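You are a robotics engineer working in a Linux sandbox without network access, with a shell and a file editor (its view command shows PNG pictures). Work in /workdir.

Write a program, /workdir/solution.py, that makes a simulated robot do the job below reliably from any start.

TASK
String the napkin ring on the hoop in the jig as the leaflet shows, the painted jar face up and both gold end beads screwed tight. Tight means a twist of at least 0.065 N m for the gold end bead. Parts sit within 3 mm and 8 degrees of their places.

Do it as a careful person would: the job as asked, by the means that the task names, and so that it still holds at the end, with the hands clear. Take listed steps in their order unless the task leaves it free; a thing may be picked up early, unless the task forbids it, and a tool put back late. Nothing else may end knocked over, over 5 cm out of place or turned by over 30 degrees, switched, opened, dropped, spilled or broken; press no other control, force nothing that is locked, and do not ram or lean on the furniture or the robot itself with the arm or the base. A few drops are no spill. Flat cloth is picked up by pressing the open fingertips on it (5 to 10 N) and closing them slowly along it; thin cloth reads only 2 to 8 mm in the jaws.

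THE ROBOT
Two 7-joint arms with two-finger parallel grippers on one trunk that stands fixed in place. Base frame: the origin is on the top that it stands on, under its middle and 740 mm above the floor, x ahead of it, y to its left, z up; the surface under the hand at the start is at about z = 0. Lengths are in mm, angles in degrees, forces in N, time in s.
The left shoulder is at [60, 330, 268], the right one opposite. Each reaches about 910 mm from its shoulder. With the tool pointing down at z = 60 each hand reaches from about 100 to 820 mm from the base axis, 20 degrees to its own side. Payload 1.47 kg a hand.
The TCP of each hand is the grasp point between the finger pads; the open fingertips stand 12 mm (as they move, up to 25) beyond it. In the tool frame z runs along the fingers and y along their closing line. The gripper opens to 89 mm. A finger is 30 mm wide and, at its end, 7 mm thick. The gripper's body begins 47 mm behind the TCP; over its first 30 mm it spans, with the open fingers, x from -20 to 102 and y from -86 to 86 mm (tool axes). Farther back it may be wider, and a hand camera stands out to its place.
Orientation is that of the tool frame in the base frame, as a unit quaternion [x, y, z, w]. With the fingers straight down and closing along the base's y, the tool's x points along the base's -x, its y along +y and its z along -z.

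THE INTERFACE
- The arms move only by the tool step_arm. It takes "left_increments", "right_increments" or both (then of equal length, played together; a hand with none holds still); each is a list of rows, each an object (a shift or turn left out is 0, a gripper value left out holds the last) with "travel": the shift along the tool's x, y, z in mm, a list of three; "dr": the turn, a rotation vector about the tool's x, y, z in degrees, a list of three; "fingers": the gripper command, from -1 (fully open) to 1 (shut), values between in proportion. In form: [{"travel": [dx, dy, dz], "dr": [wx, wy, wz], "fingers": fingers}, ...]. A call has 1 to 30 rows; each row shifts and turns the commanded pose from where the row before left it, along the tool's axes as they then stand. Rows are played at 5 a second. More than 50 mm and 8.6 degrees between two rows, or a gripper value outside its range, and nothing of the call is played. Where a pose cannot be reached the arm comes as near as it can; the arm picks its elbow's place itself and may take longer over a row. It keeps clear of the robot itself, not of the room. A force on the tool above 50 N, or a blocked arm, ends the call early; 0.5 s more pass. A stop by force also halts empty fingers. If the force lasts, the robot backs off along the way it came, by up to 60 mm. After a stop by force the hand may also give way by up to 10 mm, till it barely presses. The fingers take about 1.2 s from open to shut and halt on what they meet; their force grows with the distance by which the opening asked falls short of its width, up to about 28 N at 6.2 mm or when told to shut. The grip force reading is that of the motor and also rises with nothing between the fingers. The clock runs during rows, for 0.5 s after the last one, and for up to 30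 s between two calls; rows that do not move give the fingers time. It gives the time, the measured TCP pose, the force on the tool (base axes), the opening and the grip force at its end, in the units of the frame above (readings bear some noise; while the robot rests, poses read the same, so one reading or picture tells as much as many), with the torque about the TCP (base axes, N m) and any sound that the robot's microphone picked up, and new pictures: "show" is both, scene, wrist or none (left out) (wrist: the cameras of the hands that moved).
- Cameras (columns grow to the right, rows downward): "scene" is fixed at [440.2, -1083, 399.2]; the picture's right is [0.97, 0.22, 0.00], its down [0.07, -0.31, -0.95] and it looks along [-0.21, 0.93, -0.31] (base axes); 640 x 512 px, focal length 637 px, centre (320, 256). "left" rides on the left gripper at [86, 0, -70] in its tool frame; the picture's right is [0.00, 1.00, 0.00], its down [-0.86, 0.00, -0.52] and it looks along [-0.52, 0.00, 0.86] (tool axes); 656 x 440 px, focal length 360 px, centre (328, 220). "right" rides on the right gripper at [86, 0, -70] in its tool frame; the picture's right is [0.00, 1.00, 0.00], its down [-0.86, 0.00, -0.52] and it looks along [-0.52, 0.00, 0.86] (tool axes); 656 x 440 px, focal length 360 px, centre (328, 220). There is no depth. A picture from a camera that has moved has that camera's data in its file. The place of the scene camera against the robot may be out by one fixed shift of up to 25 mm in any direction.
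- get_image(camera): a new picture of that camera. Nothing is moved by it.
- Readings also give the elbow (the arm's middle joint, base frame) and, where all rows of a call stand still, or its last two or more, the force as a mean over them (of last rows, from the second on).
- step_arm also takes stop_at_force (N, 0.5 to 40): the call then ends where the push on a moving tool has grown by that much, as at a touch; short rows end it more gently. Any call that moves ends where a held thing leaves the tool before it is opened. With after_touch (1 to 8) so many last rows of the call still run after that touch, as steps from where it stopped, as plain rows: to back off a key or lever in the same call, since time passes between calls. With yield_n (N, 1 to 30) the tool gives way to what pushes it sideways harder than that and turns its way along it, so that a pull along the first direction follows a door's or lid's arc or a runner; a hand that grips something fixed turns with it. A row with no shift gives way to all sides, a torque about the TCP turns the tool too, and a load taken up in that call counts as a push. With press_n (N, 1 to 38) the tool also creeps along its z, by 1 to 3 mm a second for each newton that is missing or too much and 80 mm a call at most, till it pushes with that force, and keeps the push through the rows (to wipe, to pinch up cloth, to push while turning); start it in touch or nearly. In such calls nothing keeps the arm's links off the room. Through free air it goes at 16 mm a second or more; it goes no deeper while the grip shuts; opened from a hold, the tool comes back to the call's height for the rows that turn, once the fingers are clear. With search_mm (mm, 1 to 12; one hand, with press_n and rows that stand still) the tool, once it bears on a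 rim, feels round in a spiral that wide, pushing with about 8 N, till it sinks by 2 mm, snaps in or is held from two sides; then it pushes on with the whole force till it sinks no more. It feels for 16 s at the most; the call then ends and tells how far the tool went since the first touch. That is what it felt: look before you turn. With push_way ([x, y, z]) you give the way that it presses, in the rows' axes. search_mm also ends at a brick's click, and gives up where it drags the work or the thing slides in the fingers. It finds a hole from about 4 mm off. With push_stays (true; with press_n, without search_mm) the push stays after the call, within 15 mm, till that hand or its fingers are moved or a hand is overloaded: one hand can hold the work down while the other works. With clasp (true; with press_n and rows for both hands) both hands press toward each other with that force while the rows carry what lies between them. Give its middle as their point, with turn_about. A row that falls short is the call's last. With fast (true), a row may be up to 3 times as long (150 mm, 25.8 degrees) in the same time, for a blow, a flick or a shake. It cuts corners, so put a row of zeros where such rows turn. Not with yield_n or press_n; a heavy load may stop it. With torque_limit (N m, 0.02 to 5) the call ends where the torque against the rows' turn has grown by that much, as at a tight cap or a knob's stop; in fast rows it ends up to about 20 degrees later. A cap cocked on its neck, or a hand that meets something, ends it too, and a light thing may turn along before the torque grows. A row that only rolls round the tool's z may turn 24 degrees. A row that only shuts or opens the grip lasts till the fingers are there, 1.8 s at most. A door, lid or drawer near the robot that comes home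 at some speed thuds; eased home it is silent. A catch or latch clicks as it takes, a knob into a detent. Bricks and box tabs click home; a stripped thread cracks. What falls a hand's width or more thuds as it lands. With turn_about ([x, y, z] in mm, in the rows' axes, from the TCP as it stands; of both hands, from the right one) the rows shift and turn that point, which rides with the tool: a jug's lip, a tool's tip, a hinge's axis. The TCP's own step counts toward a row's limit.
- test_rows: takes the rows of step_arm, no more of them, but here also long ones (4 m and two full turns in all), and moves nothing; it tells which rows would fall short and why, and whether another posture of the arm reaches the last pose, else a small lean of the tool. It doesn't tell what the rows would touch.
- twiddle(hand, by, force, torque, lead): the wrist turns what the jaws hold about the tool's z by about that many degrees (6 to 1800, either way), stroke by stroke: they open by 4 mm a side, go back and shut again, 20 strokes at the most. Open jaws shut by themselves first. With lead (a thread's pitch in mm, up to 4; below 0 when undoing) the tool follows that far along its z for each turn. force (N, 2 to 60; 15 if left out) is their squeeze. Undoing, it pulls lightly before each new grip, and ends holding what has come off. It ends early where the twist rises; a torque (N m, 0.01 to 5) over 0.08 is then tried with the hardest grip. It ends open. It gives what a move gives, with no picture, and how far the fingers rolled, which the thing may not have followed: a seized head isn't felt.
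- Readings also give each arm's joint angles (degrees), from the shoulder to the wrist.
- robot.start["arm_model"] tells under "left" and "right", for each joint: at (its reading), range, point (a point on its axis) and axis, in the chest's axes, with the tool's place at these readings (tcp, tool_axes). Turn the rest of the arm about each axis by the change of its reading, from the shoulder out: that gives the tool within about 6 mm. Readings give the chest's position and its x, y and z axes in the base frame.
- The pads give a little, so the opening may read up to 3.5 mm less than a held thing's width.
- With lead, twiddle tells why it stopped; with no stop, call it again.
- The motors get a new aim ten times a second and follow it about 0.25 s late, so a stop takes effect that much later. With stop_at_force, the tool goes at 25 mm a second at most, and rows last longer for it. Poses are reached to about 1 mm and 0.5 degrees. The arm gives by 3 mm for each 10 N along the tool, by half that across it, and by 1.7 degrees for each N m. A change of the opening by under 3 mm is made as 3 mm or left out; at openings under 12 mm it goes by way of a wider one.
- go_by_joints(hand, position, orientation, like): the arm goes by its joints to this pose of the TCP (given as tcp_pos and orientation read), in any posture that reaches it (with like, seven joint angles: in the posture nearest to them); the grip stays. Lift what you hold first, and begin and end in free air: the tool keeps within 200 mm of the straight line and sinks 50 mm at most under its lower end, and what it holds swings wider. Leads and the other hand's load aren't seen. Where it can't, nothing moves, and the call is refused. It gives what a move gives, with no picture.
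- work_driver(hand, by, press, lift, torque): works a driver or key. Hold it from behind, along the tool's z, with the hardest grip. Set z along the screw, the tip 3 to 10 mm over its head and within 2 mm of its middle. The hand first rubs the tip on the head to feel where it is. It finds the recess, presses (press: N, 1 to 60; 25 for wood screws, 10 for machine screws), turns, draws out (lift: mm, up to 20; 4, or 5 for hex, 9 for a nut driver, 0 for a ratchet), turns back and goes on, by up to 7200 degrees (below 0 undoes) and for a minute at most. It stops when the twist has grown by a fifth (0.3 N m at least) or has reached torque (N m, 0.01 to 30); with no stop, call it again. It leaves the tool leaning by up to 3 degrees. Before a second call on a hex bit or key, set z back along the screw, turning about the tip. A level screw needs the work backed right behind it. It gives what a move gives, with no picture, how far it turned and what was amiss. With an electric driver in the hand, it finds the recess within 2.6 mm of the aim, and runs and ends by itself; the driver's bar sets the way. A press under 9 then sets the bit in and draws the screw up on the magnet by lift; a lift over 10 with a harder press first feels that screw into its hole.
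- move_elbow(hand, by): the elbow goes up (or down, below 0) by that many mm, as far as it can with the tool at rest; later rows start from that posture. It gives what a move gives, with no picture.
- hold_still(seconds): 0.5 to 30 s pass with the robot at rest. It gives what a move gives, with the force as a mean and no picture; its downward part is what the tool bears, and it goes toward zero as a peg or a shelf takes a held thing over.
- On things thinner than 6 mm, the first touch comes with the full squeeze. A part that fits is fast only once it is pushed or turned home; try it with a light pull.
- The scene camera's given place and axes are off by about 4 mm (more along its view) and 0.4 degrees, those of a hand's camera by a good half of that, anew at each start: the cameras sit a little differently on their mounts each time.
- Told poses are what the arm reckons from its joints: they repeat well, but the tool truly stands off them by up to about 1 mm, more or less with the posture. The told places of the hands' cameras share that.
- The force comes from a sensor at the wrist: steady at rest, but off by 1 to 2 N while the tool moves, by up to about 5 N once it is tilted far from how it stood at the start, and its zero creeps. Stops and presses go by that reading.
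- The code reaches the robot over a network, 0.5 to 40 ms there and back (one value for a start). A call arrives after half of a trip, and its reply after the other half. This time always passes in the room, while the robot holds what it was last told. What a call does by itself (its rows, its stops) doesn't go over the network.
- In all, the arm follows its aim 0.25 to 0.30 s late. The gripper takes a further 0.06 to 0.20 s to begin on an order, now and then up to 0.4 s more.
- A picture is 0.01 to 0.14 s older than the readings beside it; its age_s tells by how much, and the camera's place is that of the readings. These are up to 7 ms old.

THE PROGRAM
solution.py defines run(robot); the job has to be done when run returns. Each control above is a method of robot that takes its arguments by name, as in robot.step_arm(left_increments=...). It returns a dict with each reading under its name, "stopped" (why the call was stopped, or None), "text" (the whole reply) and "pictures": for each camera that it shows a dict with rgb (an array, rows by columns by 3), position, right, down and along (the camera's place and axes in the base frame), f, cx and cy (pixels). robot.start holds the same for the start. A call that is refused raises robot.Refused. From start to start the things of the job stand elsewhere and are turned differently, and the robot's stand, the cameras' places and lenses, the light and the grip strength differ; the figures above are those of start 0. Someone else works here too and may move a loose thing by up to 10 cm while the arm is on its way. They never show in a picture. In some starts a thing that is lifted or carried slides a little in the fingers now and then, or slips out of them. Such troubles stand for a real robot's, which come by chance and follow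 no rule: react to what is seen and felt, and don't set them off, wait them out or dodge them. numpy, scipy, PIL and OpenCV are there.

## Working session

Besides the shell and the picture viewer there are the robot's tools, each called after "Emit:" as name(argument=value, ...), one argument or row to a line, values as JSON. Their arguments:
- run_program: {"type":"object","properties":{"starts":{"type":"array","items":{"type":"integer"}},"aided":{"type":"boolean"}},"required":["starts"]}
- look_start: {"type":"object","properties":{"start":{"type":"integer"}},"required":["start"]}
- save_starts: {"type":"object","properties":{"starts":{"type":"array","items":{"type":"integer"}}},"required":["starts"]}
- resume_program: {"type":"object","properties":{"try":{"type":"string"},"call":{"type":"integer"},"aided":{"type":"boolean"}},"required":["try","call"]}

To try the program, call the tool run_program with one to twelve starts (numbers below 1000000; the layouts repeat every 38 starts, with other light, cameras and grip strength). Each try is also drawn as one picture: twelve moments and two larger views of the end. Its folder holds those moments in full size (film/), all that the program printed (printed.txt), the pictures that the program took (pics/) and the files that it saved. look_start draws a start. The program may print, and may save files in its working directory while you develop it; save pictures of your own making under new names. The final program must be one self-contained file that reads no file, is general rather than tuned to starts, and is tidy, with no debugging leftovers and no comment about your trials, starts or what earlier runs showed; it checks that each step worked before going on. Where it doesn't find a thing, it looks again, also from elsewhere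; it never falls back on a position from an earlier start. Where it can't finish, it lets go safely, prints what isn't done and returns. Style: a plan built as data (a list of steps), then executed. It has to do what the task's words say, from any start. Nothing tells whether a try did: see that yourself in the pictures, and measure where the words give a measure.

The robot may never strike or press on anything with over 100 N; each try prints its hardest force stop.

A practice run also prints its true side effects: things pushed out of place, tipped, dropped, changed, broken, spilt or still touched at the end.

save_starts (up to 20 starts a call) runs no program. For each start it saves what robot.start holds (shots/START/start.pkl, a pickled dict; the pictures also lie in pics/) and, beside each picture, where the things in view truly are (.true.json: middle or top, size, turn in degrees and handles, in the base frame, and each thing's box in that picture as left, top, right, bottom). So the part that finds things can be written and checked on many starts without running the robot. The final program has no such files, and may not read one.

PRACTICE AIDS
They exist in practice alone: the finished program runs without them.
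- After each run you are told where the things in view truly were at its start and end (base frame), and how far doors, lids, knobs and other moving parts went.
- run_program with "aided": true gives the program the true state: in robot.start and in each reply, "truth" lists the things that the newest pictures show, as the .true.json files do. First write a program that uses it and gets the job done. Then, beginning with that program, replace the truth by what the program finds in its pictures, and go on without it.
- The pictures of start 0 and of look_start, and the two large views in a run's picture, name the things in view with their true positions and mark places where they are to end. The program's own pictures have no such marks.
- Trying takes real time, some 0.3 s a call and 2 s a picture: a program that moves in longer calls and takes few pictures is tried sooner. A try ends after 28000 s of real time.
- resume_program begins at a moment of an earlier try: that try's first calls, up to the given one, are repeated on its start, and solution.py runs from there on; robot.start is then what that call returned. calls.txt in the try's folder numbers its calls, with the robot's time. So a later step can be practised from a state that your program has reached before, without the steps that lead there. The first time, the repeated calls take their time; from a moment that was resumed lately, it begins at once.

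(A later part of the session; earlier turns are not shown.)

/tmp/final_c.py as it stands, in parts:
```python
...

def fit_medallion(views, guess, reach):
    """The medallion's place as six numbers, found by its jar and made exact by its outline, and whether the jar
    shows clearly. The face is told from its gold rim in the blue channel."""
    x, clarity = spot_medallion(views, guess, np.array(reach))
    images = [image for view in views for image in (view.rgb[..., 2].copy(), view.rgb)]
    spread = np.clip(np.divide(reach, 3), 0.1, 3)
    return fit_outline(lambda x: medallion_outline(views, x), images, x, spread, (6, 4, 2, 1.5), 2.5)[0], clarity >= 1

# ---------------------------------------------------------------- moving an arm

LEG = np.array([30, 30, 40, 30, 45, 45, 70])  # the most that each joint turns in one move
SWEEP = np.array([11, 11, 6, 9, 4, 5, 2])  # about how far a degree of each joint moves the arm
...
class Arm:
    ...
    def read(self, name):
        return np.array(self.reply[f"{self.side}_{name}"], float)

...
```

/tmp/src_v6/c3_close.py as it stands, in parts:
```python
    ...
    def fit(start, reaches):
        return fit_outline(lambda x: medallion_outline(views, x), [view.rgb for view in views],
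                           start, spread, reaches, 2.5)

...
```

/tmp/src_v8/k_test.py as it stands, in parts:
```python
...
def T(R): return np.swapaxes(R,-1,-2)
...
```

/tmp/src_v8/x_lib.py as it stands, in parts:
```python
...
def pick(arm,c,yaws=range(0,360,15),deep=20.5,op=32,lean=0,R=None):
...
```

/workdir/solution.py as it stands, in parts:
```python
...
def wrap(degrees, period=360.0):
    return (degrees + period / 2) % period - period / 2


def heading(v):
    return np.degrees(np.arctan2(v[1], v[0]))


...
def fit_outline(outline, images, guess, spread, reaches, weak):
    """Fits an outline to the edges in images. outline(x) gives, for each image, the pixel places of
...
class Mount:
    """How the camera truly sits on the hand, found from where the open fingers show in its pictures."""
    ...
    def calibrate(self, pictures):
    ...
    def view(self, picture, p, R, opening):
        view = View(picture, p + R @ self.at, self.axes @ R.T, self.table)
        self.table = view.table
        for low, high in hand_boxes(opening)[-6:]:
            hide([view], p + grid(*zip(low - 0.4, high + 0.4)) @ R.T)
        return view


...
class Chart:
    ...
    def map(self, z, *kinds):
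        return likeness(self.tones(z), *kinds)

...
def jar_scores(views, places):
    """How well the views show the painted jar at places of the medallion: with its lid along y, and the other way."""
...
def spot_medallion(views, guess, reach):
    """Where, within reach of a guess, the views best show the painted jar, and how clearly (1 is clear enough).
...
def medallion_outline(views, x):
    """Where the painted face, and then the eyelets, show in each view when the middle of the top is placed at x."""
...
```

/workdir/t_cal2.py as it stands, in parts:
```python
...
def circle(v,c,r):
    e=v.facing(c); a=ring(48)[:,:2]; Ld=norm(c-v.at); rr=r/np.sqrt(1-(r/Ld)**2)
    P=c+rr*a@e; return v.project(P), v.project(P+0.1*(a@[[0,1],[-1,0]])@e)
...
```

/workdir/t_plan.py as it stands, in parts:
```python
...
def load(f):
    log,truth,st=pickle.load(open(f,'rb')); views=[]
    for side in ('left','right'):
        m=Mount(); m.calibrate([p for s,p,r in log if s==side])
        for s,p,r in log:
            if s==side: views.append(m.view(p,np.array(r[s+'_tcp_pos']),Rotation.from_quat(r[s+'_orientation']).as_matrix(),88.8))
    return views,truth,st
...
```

```bash
cd /workdir && cat > /tmp/held.py <<'EOF'
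import sys,glob,json,cv2,numpy as np,pickle
sys.path.insert(0,'/workdir')
import solution as S
from multiprocessing import Pool
def pic(p):
    j=json.load(open(p[:-4]+'.json')); j['rgb']=cv2.imread(p)[...,::-1].copy(); return j
def pose(j):
    axes=np.array([j['right'],j['down'],j['along']]); R=axes.T@S.CAMERA_AXES
    u,_,vt=np.linalg.svd(R); R=u@vt
    return np.array(j['position'])-R@S.CAMERA_AT,R
def one(d):
    out=[]
    for side in('left','right'):
        ps=sorted(glob.glob(f'{d}/pics/*_{side}.png'),key=lambda p:int(p.split('/')[-1].split('_')[0]))[1:]
        if len(ps)<12: continue
        m=S.Mount()
        if not m.calibrate([pic(p) for p in ps[:5]]): print('no cal',d,side); continue
        for p in ps[:5]: j=pic(p); m.view(j,*pose(j),88.8)
        for p in ps[6:]:
            j=json.load(open(p[:-4]+'.json')); t,R=pose(j)
            if R[2,2]>-0.95 or not 125<t[2]<155: continue
            j=pic(p); v=m.view(j,t,R,57.6)
            guess=np.r_[t+R@[0,0,0.],0,0,S.heading(R[:,0])]
            places=guess+np.array([[0,0,z,0,0,0] for z in range(-12,6,2)])
            if S.jar_scores([v],places).max()<0.4: continue
            out.append((p,m.at,m.axes,v.table,t,R))
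    return out
if __name__=='__main__':
    ds=[d for r in('035','038','039','041','042','043','044','045','046') for d in sorted(glob.glob(f'runs/{r}_start*'))]
    with Pool(2) as P: res=sum(P.map(one,ds),[])
    pickle.dump(res,open('/tmp/held.pkl','wb')); print(len(res),len({r[0].split('/')[1] for r in res}))
EOF
OMP_NUM_THREADS=1 OPENBLAS_NUM_THREADS=1 timeout 560 python /tmp/held.py
```

```text
331 65
```

```bash
cd /workdir && cat > /tmp/held2.py <<'EOF'
import sys,glob,json,cv2,numpy as np,pickle
sys.path.insert(0,'/workdir'); sys.path.insert(0,'/tmp')
import solution as S
from held import pic
from multiprocessing import Pool
def mk(r):
    p,at,axes,table,t,R=r
    m=S.Mount(); m.at,m.axes,m.table=at,axes,table
    return m.view(pic(p),t,R,57.6)
def local(x,t,R):
    return np.r_[(x[:3]-t)@R,x[3],x[4],S.wrap(x[5]-S.heading(R[:,0]),180)]
def one(r):
    p,at,axes,table,t,R=r; v=mk(r)
    # the best of many starts, as a reference
    g=np.r_[t+R@[0,0,0.],0,0,S.heading(R[:,0])]
    x0,c=S.spot_medallion([v],g,np.array((4,1,12,7,25,50)))
    images=[v.rgb[...,2].copy(),v.rgb]; fits=[]
    for start in [x0]+[g+[0,0,z,0,0,0] for z in(-8,-5,-2,1,4)]:
        fits.append(S.fit_outline(lambda x:S.medallion_outline([v],x),images,start,np.array([3,1,3,2.3,3,3]),(6,4,2,1.5),2.5))
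    x,share=max(fits,key=lambda f:f[1])
    return p,local(x,t,R),share,c
if __name__=='__main__':
    res=pickle.load(open('/tmp/held.pkl','rb'))
    with Pool(2) as P: out=P.map(one,res)
    pickle.dump(out,open('/tmp/held_ref.pkl','wb'))
    last=None
    for p,x,s,c in out:
        d=p.split('/')[1]
        if d!=last or '1151' in d: print(p[5:],np.round(x,1),round(s,2),round(c,2))
        last=d
EOF
OMP_NUM_THREADS=1 OPENBLAS_NUM_THREADS=1 timeout 560 python /tmp/held2.py
```

```text
035_start23/pics/381_left.png [ 0.1 -0.1  9.8 -2.1 -0.   2.2] 0.74 1.53
035_start29/pics/390_left.png [-0.6  0.1 10.5  0.7  0.2  5.2] 0.7 1.54
035_start34/pics/382_right.png [-0.4 -0.  11.7 -1.   0.1 -0.1] 0.72 1.4
035_start36/pics/353_right.png [-0.2 -0.  11.3 -1.6  0.2  0. ] 0.8 1.4
035_start37/pics/424_right.png [ 1.3 -0.   9.6 -1.5 -0.5  0.3] 0.72 1.33
035_start68/pics/433_right.png [-0.6 -0.1 12.1 -1.4 -0.2  0.6] 0.68 1.38
038_start1/pics/439_left.png [ 0.3 -0.  11.3 -0.4  0.3 -0.1] 0.74 1.52
038_start16/pics/539_right.png [-0.  -0.1 12.2 -0.8  0.2  0.3] 0.78 1.54
038_start17/pics/390_right.png [ 0.5 -0.2 11.6 -1.6 -0.   0.4] 0.74 1.36
038_start19/pics/449_right.png [-0.1  0.1 11.7 -0.9  0.1  0.4] 0.71 1.39
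038_start26/pics/348_right.png [ 0.7  0.1 10.6 -0.9 -0.3 -0.8] 0.76 1.39
038_start31/pics/466_left.png [ 0.1 -0.  11.6 -0.1  0.4 -8.3] 0.74 1.54
038_start35/pics/435_right.png [-0.4  0.  12.4 -1.1  0.3  0.7] 0.74 1.38
038_start42/pics/411_left.png [ 0.4 -0.  11.  -1.1 -0.2 -0.1] 0.72 1.37
038_start6/pics/593_left.png [-0.7  0.  12.   0.2  0.2 -0.1] 0.74 1.54
038_start9/pics/360_right.png [ 0.7 -0.   9.7 -0.2  0.3 -5.2] 0.72 1.34
039_start380/pics/397_right.png [ 2.1  0.   7.8 -1.3  0.  30.5] 0.7 1.39
039_start382/pics/324_right.png [ 1.2 -0.1 11.  -1.4  0.   0.4] 0.72 1.37
039_start385/pics/324_right.png [ 0.1  0.  11.  -0.4  0.6  0. ] 0.77 1.46
039_start387/pics/442_left.png [ 0.6 -0.  10.1 -1.1  0.1 -0.1] 0.73 1.38
039_start388/pics/397_left.png [-1.  -0.  10.8 -0.3 -0.1 -0.1] 0.73 1.53
039_start390/pics/480_left.png [ 0.7 -0.  10.9 -1.2  0.   0.3] 0.73 1.34
039_start393/pics/426_right.png [-0.2 -0.  10.8 -0.1 -0.1 -0.2] 0.73 1.5
039_start394/pics/496_right.png [ 1.1 -0.1 10.2 -1.2 -0.1 -0. ] 0.72 1.36
039_start401/pics/666_right.png [ 0.1 -0.1 10.6 -1.8  0.3 -4.8] 0.73 1.37
039_start402/pics/401_left.png [ 0.3 -0.  11.2 -1.   0.1 -0.2] 0.72 1.36
039_start404/pics/452_left.png [ 0.6 -0.  12.  -1.2  0.4 -0.2] 0.72 1.43
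039_start408/pics/440_right.png [ 0.3 -0.1 11.1 -1.3 -0.4  0.1] 0.68 1.36
041_start380/pics/395_right.png [ 0.8 -0.1 10.8 -1.1  0.   0.2] 0.71 1.41
041_start382/pics/462_right.png [ 0.1 -0.1 12.2 -1.6  0.1  0.4] 0.77 1.4
041_start401/pics/415_right.png [-0.3 -0.1 13.5 -1.5  0.2  0.4] 0.77 1.41
042_start761/pics/446_left.png [-1.2 -0.  12.9 -0.1 -0.3 -0. ] 0.73 1.54
042_start763/pics/447_left.png [ 0.   0.  11.9 -0.2  0.1 -0. ] 0.76 1.54
042_start764/pics/413_left.png [ 0.5 -0.  11.5 -1.4 -0.2 -0.4] 0.73 1.37
042_start766/pics/424_left.png [-1.3 -0.1 13.2 -0.5 -0.1 -0.2] 0.77 1.54
042_start769/pics/369_right.png [ 0.6 -0.2 12.  -1.3  0.   0.2] 0.67 1.31
042_start771/pics/625_left.png [-0.5  1.  12.5 -5.8  9.7  1.5] 0.52 1.17
042_start772/pics/362_left.png [-0.9  0.  12.  -0.2  0.1  0.2] 0.73 1.54
042_start775/pics/577_left.png [-0.4  0.1 10.8  0.8  0.3  4.6] 0.74 1.53
042_start776/pics/507_right.png [-1.2 -0.  13.5 -0.3 -0.1  0. ] 0.79 1.53
042_start777/pics/380_right.png [ 0.7 -0.1 10.7 -1.7  0.4  0.4] 0.68 1.32
042_start778/pics/611_right.png [ 0.4 -0.1 10.9 -1.4 -0.2  0.3] 0.74 1.36
042_start779/pics/423_right.png [-0.6  0.1 11.8 -0.8 -0.2 -0.3] 0.76 1.38
043_start780/pics/404_right.png [-0.1  0.  11.9 -0.7  0.2  0.8] 0.72 1.37
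043_start783/pics/473_left.png [ 0.1 -0.1 12.6 -0.2  0.4  0.3] 0.76 1.54
043_start786/pics/432_right.png [ 0.3 -0.  11.2 -0.9 -0.5  0. ] 0.73 1.37
043_start787/pics/455_left.png [ 0.2  0.  11.8 -1.  -0.1 -0. ] 0.76 1.33
043_start789/pics/470_left.png [-1.   0.  13.2 -0.2 -0.  -0.2] 0.77 1.54
043_start790/pics/452_right.png [ 0.   0.  11.8 -1.3 -0.6 -0.3] 0.72 1.37
043_start791/pics/536_left.png [-1.1  0.  13.3  0.7 -0.2  0.2] 0.73 1.53
043_start792/pics/377_right.png [-0.3 -0.  12.7 -0.8 -0.  -0. ] 0.73 1.38
043_start793/pics/404_right.png [ 0.1 -0.1 10.7 -1.  -0.8 -0.2] 0.72 1.36
043_start794/pics/384_right.png [-0.   0.1 12.2 -0.2 -0.  -0.1] 0.7 1.36
043_start795/pics/394_right.png [-0.6 -0.1 11.4 -1.2 -0.2 -0.1] 0.77 1.38
045_start16/pics/207_left.png [ 0.6  0.3 11.  -3.9 11.6 -4. ] 0.48 1.16
046_start1140/pics/407_right.png [ 0.4 -0.  10.4 -2.1 -0.1 -0.1] 0.73 1.34
046_start1142/pics/320_right.png [ 0.5 -0.  11.5 -1.4  0.2 -0.1] 0.73 1.34
046_start1144/pics/403_left.png [-0.1  0.1 11.9 -0.2 -0.1 -0.5] 0.66 1.35
046_start1151/pics/561_left.png [ 0.3  1.1 11.4 -6.1 13.8  1.8] 0.38 1.16
046_start1151/pics/563_left.png [ 0.9  0.6 10.9 -3.9 12.6  0.8] 0.39 1.22
046_start1151/pics/565_left.png [ 0.7 -0.  10.7 -6.1 12.3  0. ] 0.39 1.15
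046_start1151/pics/567_left.png [ 1.  -0.1 11.3  3.6 12.2 -6.4] 0.29 1.26
046_start1151/pics/569_left.png [ 0.4 -0.7 11.2  5.  14.2 -2.2] 0.37 1.26
046_start1151/pics/598_left.png [ 0.5  0.1 10.5 -6.7 12.6  0.9] 0.4 1.2
046_start1151/pics/600_left.png [ 0.5  0.  10.6 -5.2 12.1  0.5] 0.4 1.25
046_start1151/pics/602_left.png [-0.4  1.5 12.9 -6.7  9.9  3.2] 0.4 1.18
046_start1151/pics/604_left.png [ 1.1 -0.2 10.4  3.9 12.5 -6.9] 0.35 1.27
046_start1151/pics/606_left.png [ 0.5 -0.2 10.9  5.  12.  -0.5] 0.37 1.26
046_start1151/pics/637_left.png [ 1.5  0.1 10.7 -1.6 11.7 -1.8] 0.41 1.21
046_start1151/pics/642_left.png [ 0.4 -0.7 12.2  4.7 12.5 -1.7] 0.43 1.25
046_start1151/pics/644_left.png [ 0.4 -0.7 11.8  5.6 14.4 -1.8] 0.44 1.24
046_start1156/pics/505_right.png [-0.5 -0.1 10.7  0.6 -0.5 -4.3] 0.79 1.53
046_start1163/pics/387_left.png [-0.7 -0.  12.9  0.5  0.2  0.1] 0.74 1.53
046_start1169/pics/380_left.png [-1.2 -0.1 13.4 -0.3  0.1 -0.1] 0.77 1.54
046_start1170/pics/434_right.png [-1.   0.1 11.8 -0.6  0.5  0. ] 0.8 1.4
046_start1176/pics/350_right.png [ 0.5 -0.  12.  -1.  -0.3  0.2] 0.7 1.4
046_start1177/pics/430_right.png [-0.2 -0.  12.1 -1.8 -0.3 -0.2] 0.73 1.35
```

```bash
cd /workdir && cat > /tmp/held3.py <<'EOF'
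import sys,glob,json,cv2,numpy as np,pickle
sys.path.insert(0,'/workdir'); sys.path.insert(0,'/tmp')
import solution as S
from held import pic
from held2 import mk,local
res=pickle.load(open('/tmp/held.pkl','rb'))
rows=[]
for key in('046_start1151/pics/569','042_start771/pics/625','045_start16/pics/207','046_start1169/pics/388'):
    r=[r for r in res if key in r[0]][0]; p,at,axes,table,t,R=r; v=mk(r)
    g=np.r_[t+R@[0,0,11.],0,0,S.heading(R[:,0])]
    images=[v.rgb[...,2].copy(),v.rgb]; ims=[]
    for pitch in(0,12):
        best=max((S.fit_outline(lambda x:S.medallion_outline([v],x),images,g+[0,0,dz,0,pitch,0],np.array([3,1,3,1,0.5,3]),(6,4,2,1.5),2.5) for dz in(-3,0,3)),key=lambda f:f[1])
        print(key,pitch,np.round(local(best[0],t,R),1),round(best[1],2))
        im=cv2.resize(cv2.imread(p)[180:440,218:438],None,fx=2,fy=2)
        for uv,_ in S.medallion_outline([v],best[0]):
            for u in uv: cv2.circle(im,tuple(np.int32((u-[218,180])*2+0.5)),2,(0,255,0),-1)
        cv2.putText(im,f'{key[4:13]} pitch {pitch}',(4,18),0,0.6,(0,255,255),2); ims.append(im)
    rows.append(np.vstack(ims))
cv2.imwrite('/tmp/ov.png',np.hstack(rows))
EOF
python /tmp/held3.py; cat runs/042_start771/printed.txt runs/045_start16/printed.txt
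```

```text
046_start1151/pics/569 0 [-0.5  0.1 17.3 -0.4 -0.2 -0.2] 0.68
046_start1151/pics/569 12 [ 0.7 -0.3 11.2  0.1 12.1 -0.7] 0.45
042_start771/pics/625 0 [-1.   0.1 17.2 -0.7 -0.3 -0.6] 0.79
042_start771/pics/625 12 [ 0.7 -0.1 10.  -0.  12.2 -0.9] 0.5
045_start16/pics/207 0 [-1.1  0.1 17.8 -0.5 -0.2 -4.7] 0.68
045_start16/pics/207 12 [ 0.6 -0.2 10.9  0.1 12.1  0.7] 0.37
046_start1169/pics/388 0 [-1.1 -0.1 13.3 -0.3  0.1 -0.3] 0.71
046_start1169/pics/388 12 [-0.4 -0.4  8.  -0.  12.  -0.3] 0.4
set the gold end beads out clear of the hoop: there is no clear way for the arm
set the gold end beads out clear of the hoop: there is no clear way for the arm
thread a blue bead on the second post: there is no clear way for the arm
The napkin ring is strung and both end beads are tight.
The napkin ring is strung and both end beads are tight.
```

View /tmp/ov.png

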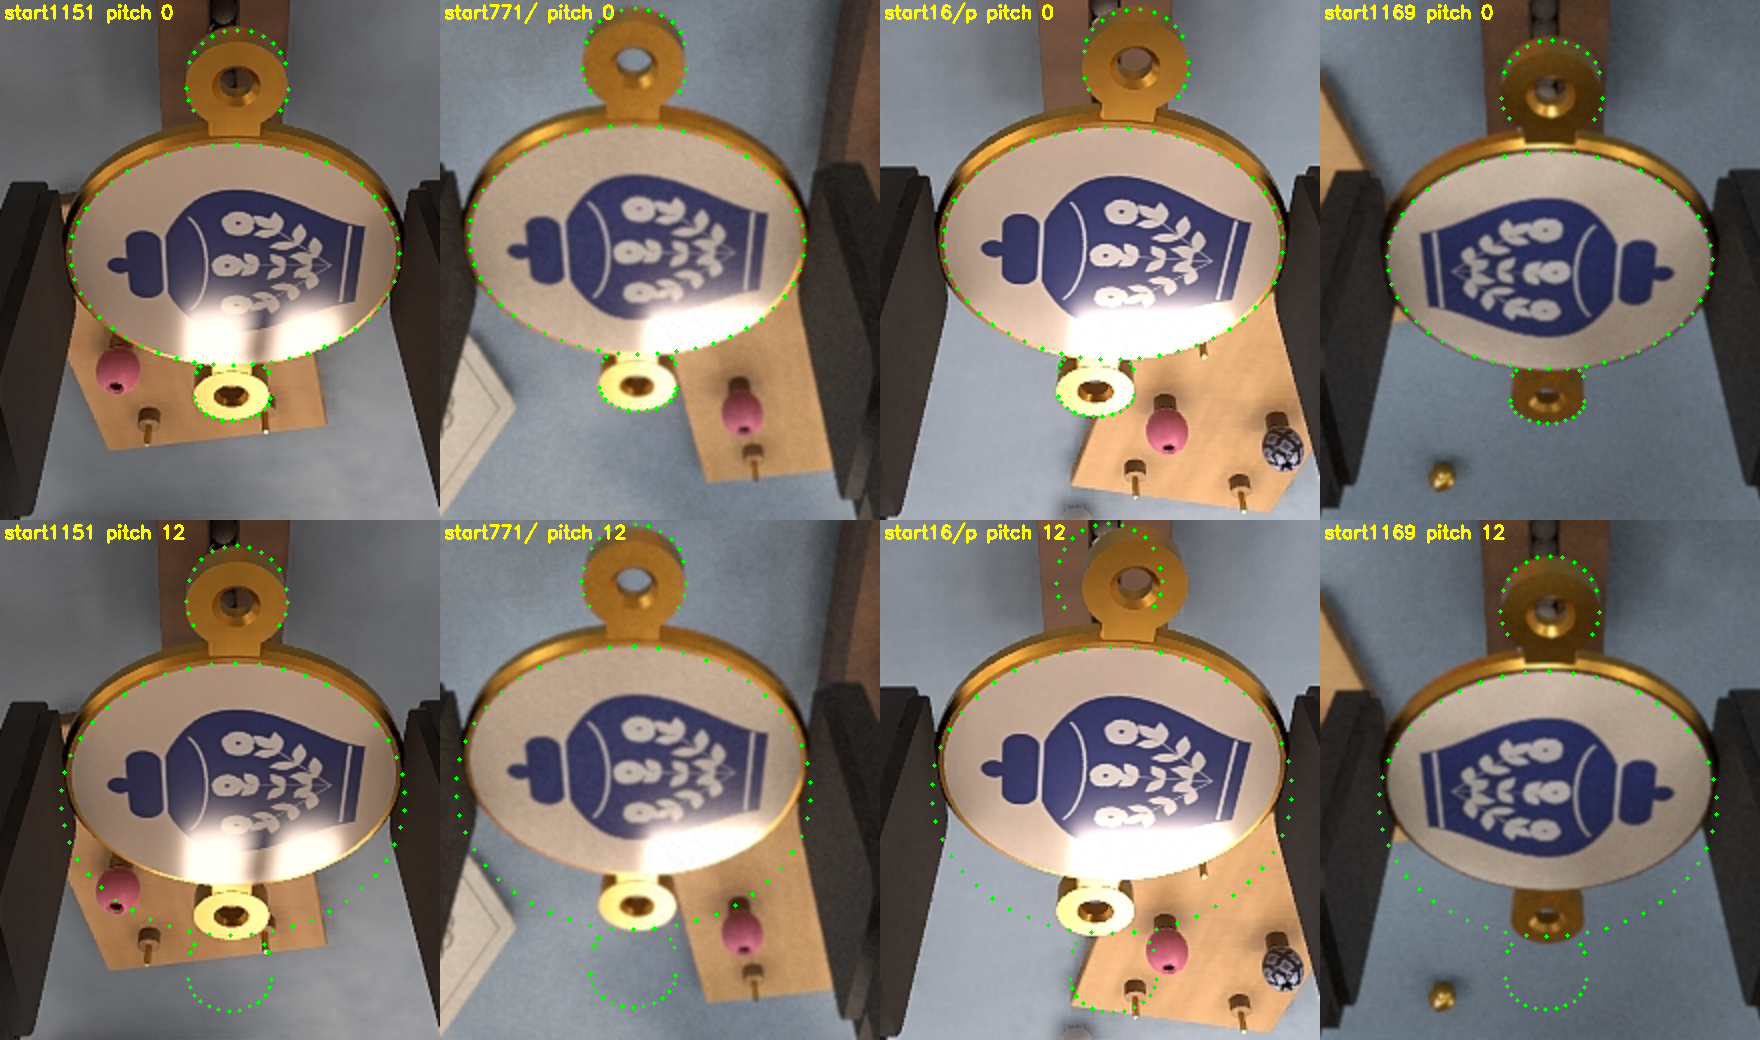

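```bash
cd /workdir && cat > /tmp/held4.py <<'EOF'
import sys,glob,json,cv2,numpy as np,pickle
sys.path.insert(0,'/workdir'); sys.path.insert(0,'/tmp')
import solution as S
from held2 import mk,local
from multiprocessing import Pool
def outline_fit(v,start,spread):
    return S.fit_outline(lambda x:S.medallion_outline([v],x),[v.rgb[...,2].copy(),v.rgb],start,spread,(6,4,2,1.5),2.5)
def new(v,guess,reach):
    reach=np.array(reach); spread=np.clip(reach/3,0.1,3)
    spots=[S.spot_medallion([v],guess,reach*free) for free in (1,[1,1,1,0,0,1])]
    fits=[outline_fit(v,x,spread) for x,_ in spots]
    fits.append(outline_fit(v,np.r_[guess[:5],spots[0][0][5]],spread))
    return fits
def one(r):
    p,at,axes,table,t,R=r; v=mk(r)
    g=np.r_[t,0,0,S.heading(R[:,0])]
    yaw=S.spot_medallion([v],g+[0,0,-13,0,0,0],np.array((3,1,8,0,0,50)))[0][5]; g2=g.copy(); g2[5]=yaw
    ref,share=max((outline_fit(v,g2+[0,0,z,0,0,0],np.array([3,1,3,2.3,3,3])) for z in(-20,-17,-14,-11,-8)),key=lambda f:f[1])
    rng=np.random.default_rng(len(p)+int(p.split('/')[-1][:3]))
    guess=np.r_[ref[:3]+rng.normal(0,(0.5,0.5,1.0)),0,0,g[5]]
    fits=new(v,guess,(1,1,9,7,25,50))
    return p,local(ref,t,R),share,[(local(x,t,R),s) for x,s in fits]
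if __name__=='__main__':
    res=pickle.load(open('/tmp/held.pkl','rb'))
    with Pool(2) as P: out=P.map(one,res)
    pickle.dump(out,open('/tmp/held4.pkl','wb'))
    for name,pick in(('old',lambda f:f[0]),('free+level',lambda f:max(f[:2],key=lambda a:a[1])),('free+guess',lambda f:max([f[0],f[2]],key=lambda a:a[1]))):
        bad=[(p[5:],np.round(pick(f)[0]-ref,1).tolist(),round(pick(f)[1],2),round(s,2)) for p,ref,s,f in out if (np.abs(pick(f)[0]-ref)[[0,1,2,4,5]]>[1.2,1.2,2,2,1.5]).any()]
        print(name,len(bad),'of',len(out)); [print('  ',b) for b in bad[:25]]
    print('ref share',np.percentile([o[2] for o in out],[0,1,5,50]))
EOF
OMP_NUM_THREADS=1 OPENBLAS_NUM_THREADS=1 timeout 570 python /tmp/held4.py
```

```text
old 48 of 331
   ('035_start23/pics/383_left.png', [1.3, 0.1, -1.2, -0.0, -0.7, -0.1], np.float64(0.74), np.float64(0.72))
   ('035_start29/pics/398_left.png', [1.3, 0.1, -1.3, 0.5, -0.8, -0.1], np.float64(0.68), np.float64(0.72))
   ('035_start37/pics/426_right.png', [1.3, -0.1, -1.5, 0.3, -1.1, 0.0], np.float64(0.61), np.float64(0.72))
   ('038_start16/pics/543_right.png', [1.5, 0.2, -1.7, -0.2, -1.1, -0.0], np.float64(0.71), np.float64(0.77))
   ('038_start26/pics/350_right.png', [1.4, -0.1, -1.5, -0.5, -0.9, 0.1], np.float64(0.62), np.float64(0.66))
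   ('038_start31/pics/466_left.png', [1.3, 0.1, -1.3, 0.8, -0.8, 0.2], np.float64(0.72), np.float64(0.76))
   ('038_start31/pics/474_left.png', [1.6, 0.2, -1.7, 1.2, -0.9, 0.1], np.float64(0.63), np.float64(0.74))
   ('038_start35/pics/435_right.png', [1.2, -0.2, -1.5, 0.5, -0.9, -0.0], np.float64(0.65), np.float64(0.77))
   ('038_start42/pics/413_left.png', [1.3, -0.1, -1.5, 0.3, -1.1, 0.1], np.float64(0.6), np.float64(0.71))
   ('038_start6/pics/597_left.png', [1.4, 0.2, -1.3, 0.5, -0.7, 0.0], np.float64(0.72), np.float64(0.74))
   ('039_start380/pics/397_right.png', [1.6, -0.2, -1.6, -1.3, -0.9, -0.3], np.float64(0.57), np.float64(0.7))
   ('039_start382/pics/324_right.png', [1.3, -0.1, -1.6, 0.4, -1.2, 0.1], np.float64(0.65), np.float64(0.72))
   ('039_start390/pics/488_left.png', [2.0, -0.1, -2.1, 0.5, -1.2, 0.1], np.float64(0.62), np.float64(0.72))
   ('039_start393/pics/434_right.png', [1.6, -0.1, -1.5, -0.6, -0.8, 0.1], np.float64(0.68), np.float64(0.71))
   ('039_start394/pics/498_right.png', [1.4, -0.1, -1.6, 0.6, -1.0, 0.1], np.float64(0.6), np.float64(0.7))
   ('039_start401/pics/672_right.png', [1.3, -0.2, -1.5, 0.8, -1.0, 0.4], np.float64(0.61), np.float64(0.73))
   ('039_start402/pics/407_left.png', [-1.2, -0.5, -2.4, -2.3, 12.0, -0.2], np.float64(0.29), np.float64(0.78))
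   ('039_start404/pics/452_left.png', [1.2, -0.1, -1.4, 0.5, -0.9, 0.2], np.float64(0.67), np.float64(0.77))
   ('039_start404/pics/458_left.png', [1.9, -0.2, -2.2, -0.1, -1.3, 0.3], np.float64(0.56), np.float64(0.65))
   ('041_start380/pics/397_right.png', [1.6, -0.2, -1.9, -0.2, -1.2, 0.1], np.float64(0.59), np.float64(0.62))
   ('041_start380/pics/401_right.png', [1.6, -0.1, -1.7, -1.5, -1.0, 0.0], np.float64(0.61), np.float64(0.62))
   ('042_start764/pics/413_left.png', [1.3, -0.1, -1.3, -0.2, -0.8, 0.1], np.float64(0.67), np.float64(0.71))
   ('042_start769/pics/377_right.png', [-0.0, -0.0, -2.1, -0.4, 6.1, -0.3], np.float64(0.49), np.float64(0.71))
   ('042_start777/pics/386_right.png', [1.3, -0.0, -1.6, 1.1, -1.2, 0.2], np.float64(0.6), np.float64(0.65))
   ('042_start778/pics/613_right.png', [1.6, -0.1, -1.6, -1.1, -0.9, -0.0], np.float64(0.6), np.float64(0.66))
free+level 24 of 331
   ('035_start23/pics/383_left.png', [1.3, 0.1, -1.2, -0.0, -0.7, -0.1], np.float64(0.74), np.float64(0.72))
   ('035_start29/pics/396_left.png', [1.2, 0.0, -1.1, 0.2, -0.6, -0.1], np.float64(0.77), np.float64(0.71))
   ('035_start29/pics/398_left.png', [1.3, 0.1, -1.3, 0.1, -0.8, -0.1], np.float64(0.7), np.float64(0.72))
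   ('038_start16/pics/543_right.png', [1.5, 0.2, -1.7, -0.2, -1.1, -0.0], np.float64(0.71), np.float64(0.77))
   ('038_start35/pics/435_right.png', [1.2, -0.2, -1.5, 0.5, -0.9, -0.0], np.float64(0.65), np.float64(0.77))
   ('038_start6/pics/597_left.png', [1.4, 0.2, -1.3, 0.5, -0.7, 0.0], np.float64(0.72), np.float64(0.74))
   ('039_start385/pics/331_right.png', [1.2, -0.1, -1.2, -0.6, -0.6, -0.0], np.float64(0.76), np.float64(0.63))
   ('039_start393/pics/434_right.png', [1.6, -0.1, -1.5, -0.6, -0.8, 0.1], np.float64(0.68), np.float64(0.71))
   ('039_start404/pics/452_left.png', [1.2, -0.1, -1.4, 0.5, -0.9, 0.2], np.float64(0.67), np.float64(0.77))
   ('041_start380/pics/401_right.png', [1.2, -0.1, -1.4, -0.0, -0.9, 0.1], np.float64(0.66), np.float64(0.62))
   ('042_start777/pics/386_right.png', [1.3, -0.0, -1.6, 1.1, -1.2, 0.2], np.float64(0.6), np.float64(0.65))
   ('043_start780/pics/467_right.png', [-1.7, 0.5, -7.5, -7.3, 4.7, 17.4], np.float64(0.21), np.float64(0.27))
   ('043_start780/pics/476_right.png', [-0.1, 1.2, -4.5, -0.6, -0.3, -2.5], np.float64(0.15), np.float64(0.26))
   ('043_start786/pics/438_right.png', [1.3, -0.1, -1.3, -1.1, -0.6, -0.1], np.float64(0.65), np.float64(0.65))
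   ('043_start787/pics/461_left.png', [1.5, -0.2, -1.6, 0.6, -0.9, 0.1], np.float64(0.65), np.float64(0.7))
   ('043_start790/pics/461_right.png', [1.4, -0.1, -1.5, -0.8, -0.8, 0.0], np.float64(0.63), np.float64(0.62))
   ('043_start791/pics/538_left.png', [1.3, 0.2, -1.3, 0.3, -0.8, -0.0], np.float64(0.61), np.float64(0.73))
   ('043_start794/pics/386_right.png', [1.4, -0.2, -1.4, -0.4, -0.9, 0.1], np.float64(0.67), np.float64(0.7))
   ('046_start1151/pics/565_left.png', [1.5, -0.2, -1.4, -1.3, -0.6, 0.0], np.float64(0.68), np.float64(0.67))
   ('046_start1151/pics/569_left.png', [1.4, -0.2, -1.4, -0.0, -0.8, 0.1], np.float64(0.68), np.float64(0.67))
   ('046_start1151/pics/604_left.png', [1.3, -0.3, -1.2, -0.6, -0.6, 0.1], np.float64(0.68), np.float64(0.76))
   ('046_start1163/pics/387_left.png', [1.3, 0.1, -1.4, -0.2, -0.9, -0.1], np.float64(0.72), np.float64(0.74))
   ('046_start1163/pics/389_left.png', [1.6, 0.3, -1.8, -0.1, -1.1, -0.2], np.float64(0.67), np.float64(0.77))
   ('046_start1169/pics/386_left.png', [1.2, 0.1, -1.3, 0.5, -0.7, -0.0], np.float64(0.73), np.float64(0.77))
free+guess 9 of 331
   ('035_start23/pics/383_left.png', [1.3, 0.1, -1.2, -0.0, -0.7, -0.1], np.float64(0.74), np.float64(0.72))
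   ('035_start29/pics/396_left.png', [1.4, 0.0, -1.3, 0.1, -0.8, -0.1], np.float64(0.76), np.float64(0.71))
   ('039_start393/pics/434_right.png', [1.6, -0.1, -1.5, -0.6, -0.8, 0.1], np.float64(0.68), np.float64(0.71))
   ('039_start394/pics/498_right.png', [1.4, 0.1, -1.6, 1.0, -1.0, -0.1], np.float64(0.63), np.float64(0.7))
   ('042_start777/pics/386_right.png', [1.3, -0.0, -1.6, 1.1, -1.2, 0.2], np.float64(0.6), np.float64(0.65))
   ('043_start780/pics/467_right.png', [-0.9, -0.3, 1.4, -2.1, 3.8, 19.6], np.float64(0.23), np.float64(0.27))
   ('043_start780/pics/476_right.png', [-0.4, -0.1, 0.8, -1.8, -0.6, -64.5], np.float64(0.11), np.float64(0.26))
   ('046_start1151/pics/565_left.png', [1.5, -0.2, -1.4, -1.3, -0.6, 0.0], np.float64(0.68), np.float64(0.67))
   ('046_start1151/pics/600_left.png', [-1.3, 0.1, 1.4, 0.8, 0.8, 0.0], np.float64(0.66), np.float64(0.74))
ref share [0.25609756 0.60121951 0.64634146 0.7195122 ]
```

```bash
cd /workdir && cat > /tmp/held5.py <<'EOF'
import sys,numpy as np,pickle
sys.path.insert(0,'/workdir'); sys.path.insert(0,'/tmp')
import solution as S
from held2 import mk,local
from held4 import new
from multiprocessing import Pool
def gross(out):
    out=[o for o in out if o[2]>0.5]
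    for name,pick in(('old',lambda f:f[0]),('free+level',lambda f:max(f[:2],key=lambda a:a[1])),('free+guess',lambda f:max([f[0],f[2]],key=lambda a:a[1]))):
        bad=[(p[5:],np.round(pick(f)[0]-ref,1).tolist(),round(float(pick(f)[1]),2)) for p,ref,s,f in out if (np.abs(pick(f)[0]-ref)[[0,1,2,4,5]]>[2.2,1.2,3,3,1.5]).any()]
        print(name,len(bad),'of',len(out)); [print('  ',b) for b in bad[:16]]
def one(a):
    r,(p,ref,s,_)=a; p,at,axes,table,t,R=r; v=mk(r); rng=np.random.default_rng(int(p.split('/')[-1][:3]))
    guess=np.r_[t+R@ref[:3]+[0,0,rng.uniform(-6,6)],0,rng.uniform(-18,18),S.heading(R[:,0])+ref[5]+rng.uniform(-30,30)]
    return p,ref,s,[(local(x,t,R),k) for x,k in new(v,guess,(1,1,9,7,25,50))]
if __name__=='__main__':
    out=pickle.load(open('/tmp/held4.pkl','rb')); gross(out)
    res=pickle.load(open('/tmp/held.pkl','rb'))
    with Pool(2) as P: o2=P.map(one,list(zip(res,out))[::2])
    print('--- guess off as after a real slide'); gross(o2)
EOF
OMP_NUM_THREADS=1 OPENBLAS_NUM_THREADS=1 timeout 570 python /tmp/held5.py
```

```text
old 8 of 329
   ('039_start402/pics/407_left.png', [-1.2, -0.5, -2.4, -2.3, 12.0, -0.2], 0.29)
   ('042_start769/pics/377_right.png', [-0.0, -0.0, -2.1, -0.4, 6.1, -0.3], 0.49)
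   ('046_start1151/pics/569_left.png', [0.3, -0.6, -4.9, 1.0, 12.8, -1.4], 0.34)
   ('046_start1151/pics/600_left.png', [-0.6, -0.3, -3.3, -1.2, 12.8, -1.3], 0.34)
   ('046_start1151/pics/604_left.png', [0.2, -0.6, -4.8, 1.6, 13.8, -1.6], 0.38)
   ('046_start1151/pics/606_left.png', [-1.1, -0.2, -0.8, 1.3, 6.7, -0.2], 0.46)
   ('046_start1151/pics/637_left.png', [0.0, -0.3, -4.8, -2.3, 14.0, -0.9], 0.33)
   ('046_start1151/pics/644_left.png', [-1.0, -0.3, -3.0, 1.7, 11.9, -1.2], 0.33)
free+level 0 of 329
free+guess 0 of 329
--- guess off as after a real slide
old 2 of 165
   ('039_start402/pics/407_left.png', [-0.4, -0.2, -3.8, -4.5, 12.1, 0.1], 0.37)
   ('046_start1151/pics/569_left.png', [0.3, -0.5, -5.3, 0.6, 14.5, -1.4], 0.34)
free+level 2 of 165
   ('039_start402/pics/407_left.png', [-0.4, -0.2, -3.8, -4.5, 12.1, 0.1], 0.37)
   ('046_start1151/pics/569_left.png', [0.3, -0.5, -5.3, 0.6, 14.5, -1.4], 0.34)
free+guess 2 of 165
   ('039_start402/pics/407_left.png', [-0.4, -0.2, -3.8, -4.5, 12.1, 0.1], 0.37)
   ('046_start1151/pics/569_left.png', [0.3, -0.5, -5.3, 0.6, 14.5, -1.4], 0.34)
```

```bash
cd /workdir && python - <<'EOF'
p='src/c3_close.py'; s=open(p).read()
old=s[s.index('def fit_medallion('):]
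old=old[:old.index('clarity >= 1\n')+len('clarity >= 1\n')]
new='''def fit_medallion(views, guess, reach):
    """The medallion's place as six numbers, found by its jar and made exact by its outline, and whether the jar
    shows clearly. The face is told from its gold rim in the blue channel. Glare that hides part of the jar makes it
    look tilted, so the outline is also fitted from the guess, and the fit that lies better on the edges counts."""
    x, clarity = spot_medallion(views, guess, np.array(reach))
    images = [image for view in views for image in (view.rgb[..., 2].copy(), view.rgb)]
    spread = np.clip(np.divide(reach, 3), 0.1, 3)
    fits = [fit_outline(lambda x: medallion_outline(views, x), images, start, spread, (6, 4, 2, 1.5), 2.5)
            for start in (x, np.r_[guess[:5], x[5]])]
    return max(fits, key=lambda fit: fit[1])[0], clarity >= 1
'''
open(p,'w').write(s.replace(old,new))
EOF
./mk.sh && diff /tmp/final_c.py solution.py; awk 'length>120' solution.py | wc -l; cp solution.py /tmp/final_d.py; rm -rf /tmp/src_v9; cp -r src /tmp/src_v9
python - <<'EOF'
import sys,pickle,numpy as np,glob
sys.path.insert(0,'/workdir'); sys.path.insert(0,'/tmp')
import solution as S
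from held2 import mk,local
for r in pickle.load(open('/tmp/held.pkl','rb')):
    if any(k in r[0] for k in('1151/pics/569','1151/pics/606','1151/pics/644','402/pics/407')):
        t,R=r[4:]; z=17 if '1151' in r[0] else 11
        x,there=S.fit_medallion([mk(r)],np.r_[t+R@[0,0,z],0,0,S.heading(R[:,0])],(1,1,9,7,25,50)); print(r[0],np.round(local(x,t,R),1),there)
import collections
c=collections.Counter(int(d.split('start')[-1])%38 for r in('042','043','046') for d in glob.glob(f'/workdir/runs/{r}_start*'))
print('layouts not in the last three batches',[k for k in range(38) if k not in c])
print(sorted({int(d.split('start')[-1]) for d in glob.glob('/workdir/runs/*_start*') if int(d.split('start')[-1])>1100}))
EOF
```

```text
756c756,757
<     shows clearly. The face is told from its gold rim in the blue channel."""
---
>     shows clearly. The face is told from its gold rim in the blue channel. Glare that hides part of the jar makes it
>     look tilted, so the outline is also fitted from the guess, and the fit that lies better on the edges counts."""
760c761,763
<     return fit_outline(lambda x: medallion_outline(views, x), images, x, spread, (6, 4, 2, 1.5), 2.5)[0], clarity >= 1
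---
>     fits = [fit_outline(lambda x: medallion_outline(views, x), images, start, spread, (6, 4, 2, 1.5), 2.5)
>             for start in (x, np.r_[guess[:5], x[5]])]
>     return max(fits, key=lambda fit: fit[1])[0], clarity >= 1
0
runs/039_start402/pics/407_left.png [ 0.1  0.  11.4 -0.8  0.3 -0.2] True
runs/046_start1151/pics/569_left.png [ 0.   0.1 16.8 -0.6 -0.6 -0.3] True
runs/046_start1151/pics/606_left.png [ 0.   0.  16.3 -0.3 -0.5  0.4] True
runs/046_start1151/pics/644_left.png [ 0.9 -0.2 16.3 -0.7 -0.8  0.1] True
layouts not in the last three batches [5, 7, 8, 10, 13, 14, 21, 22, 24, 28]
[1140, 1142, 1144, 1151, 1156, 1163, 1165, 1169, 1170, 1176, 1177]
```

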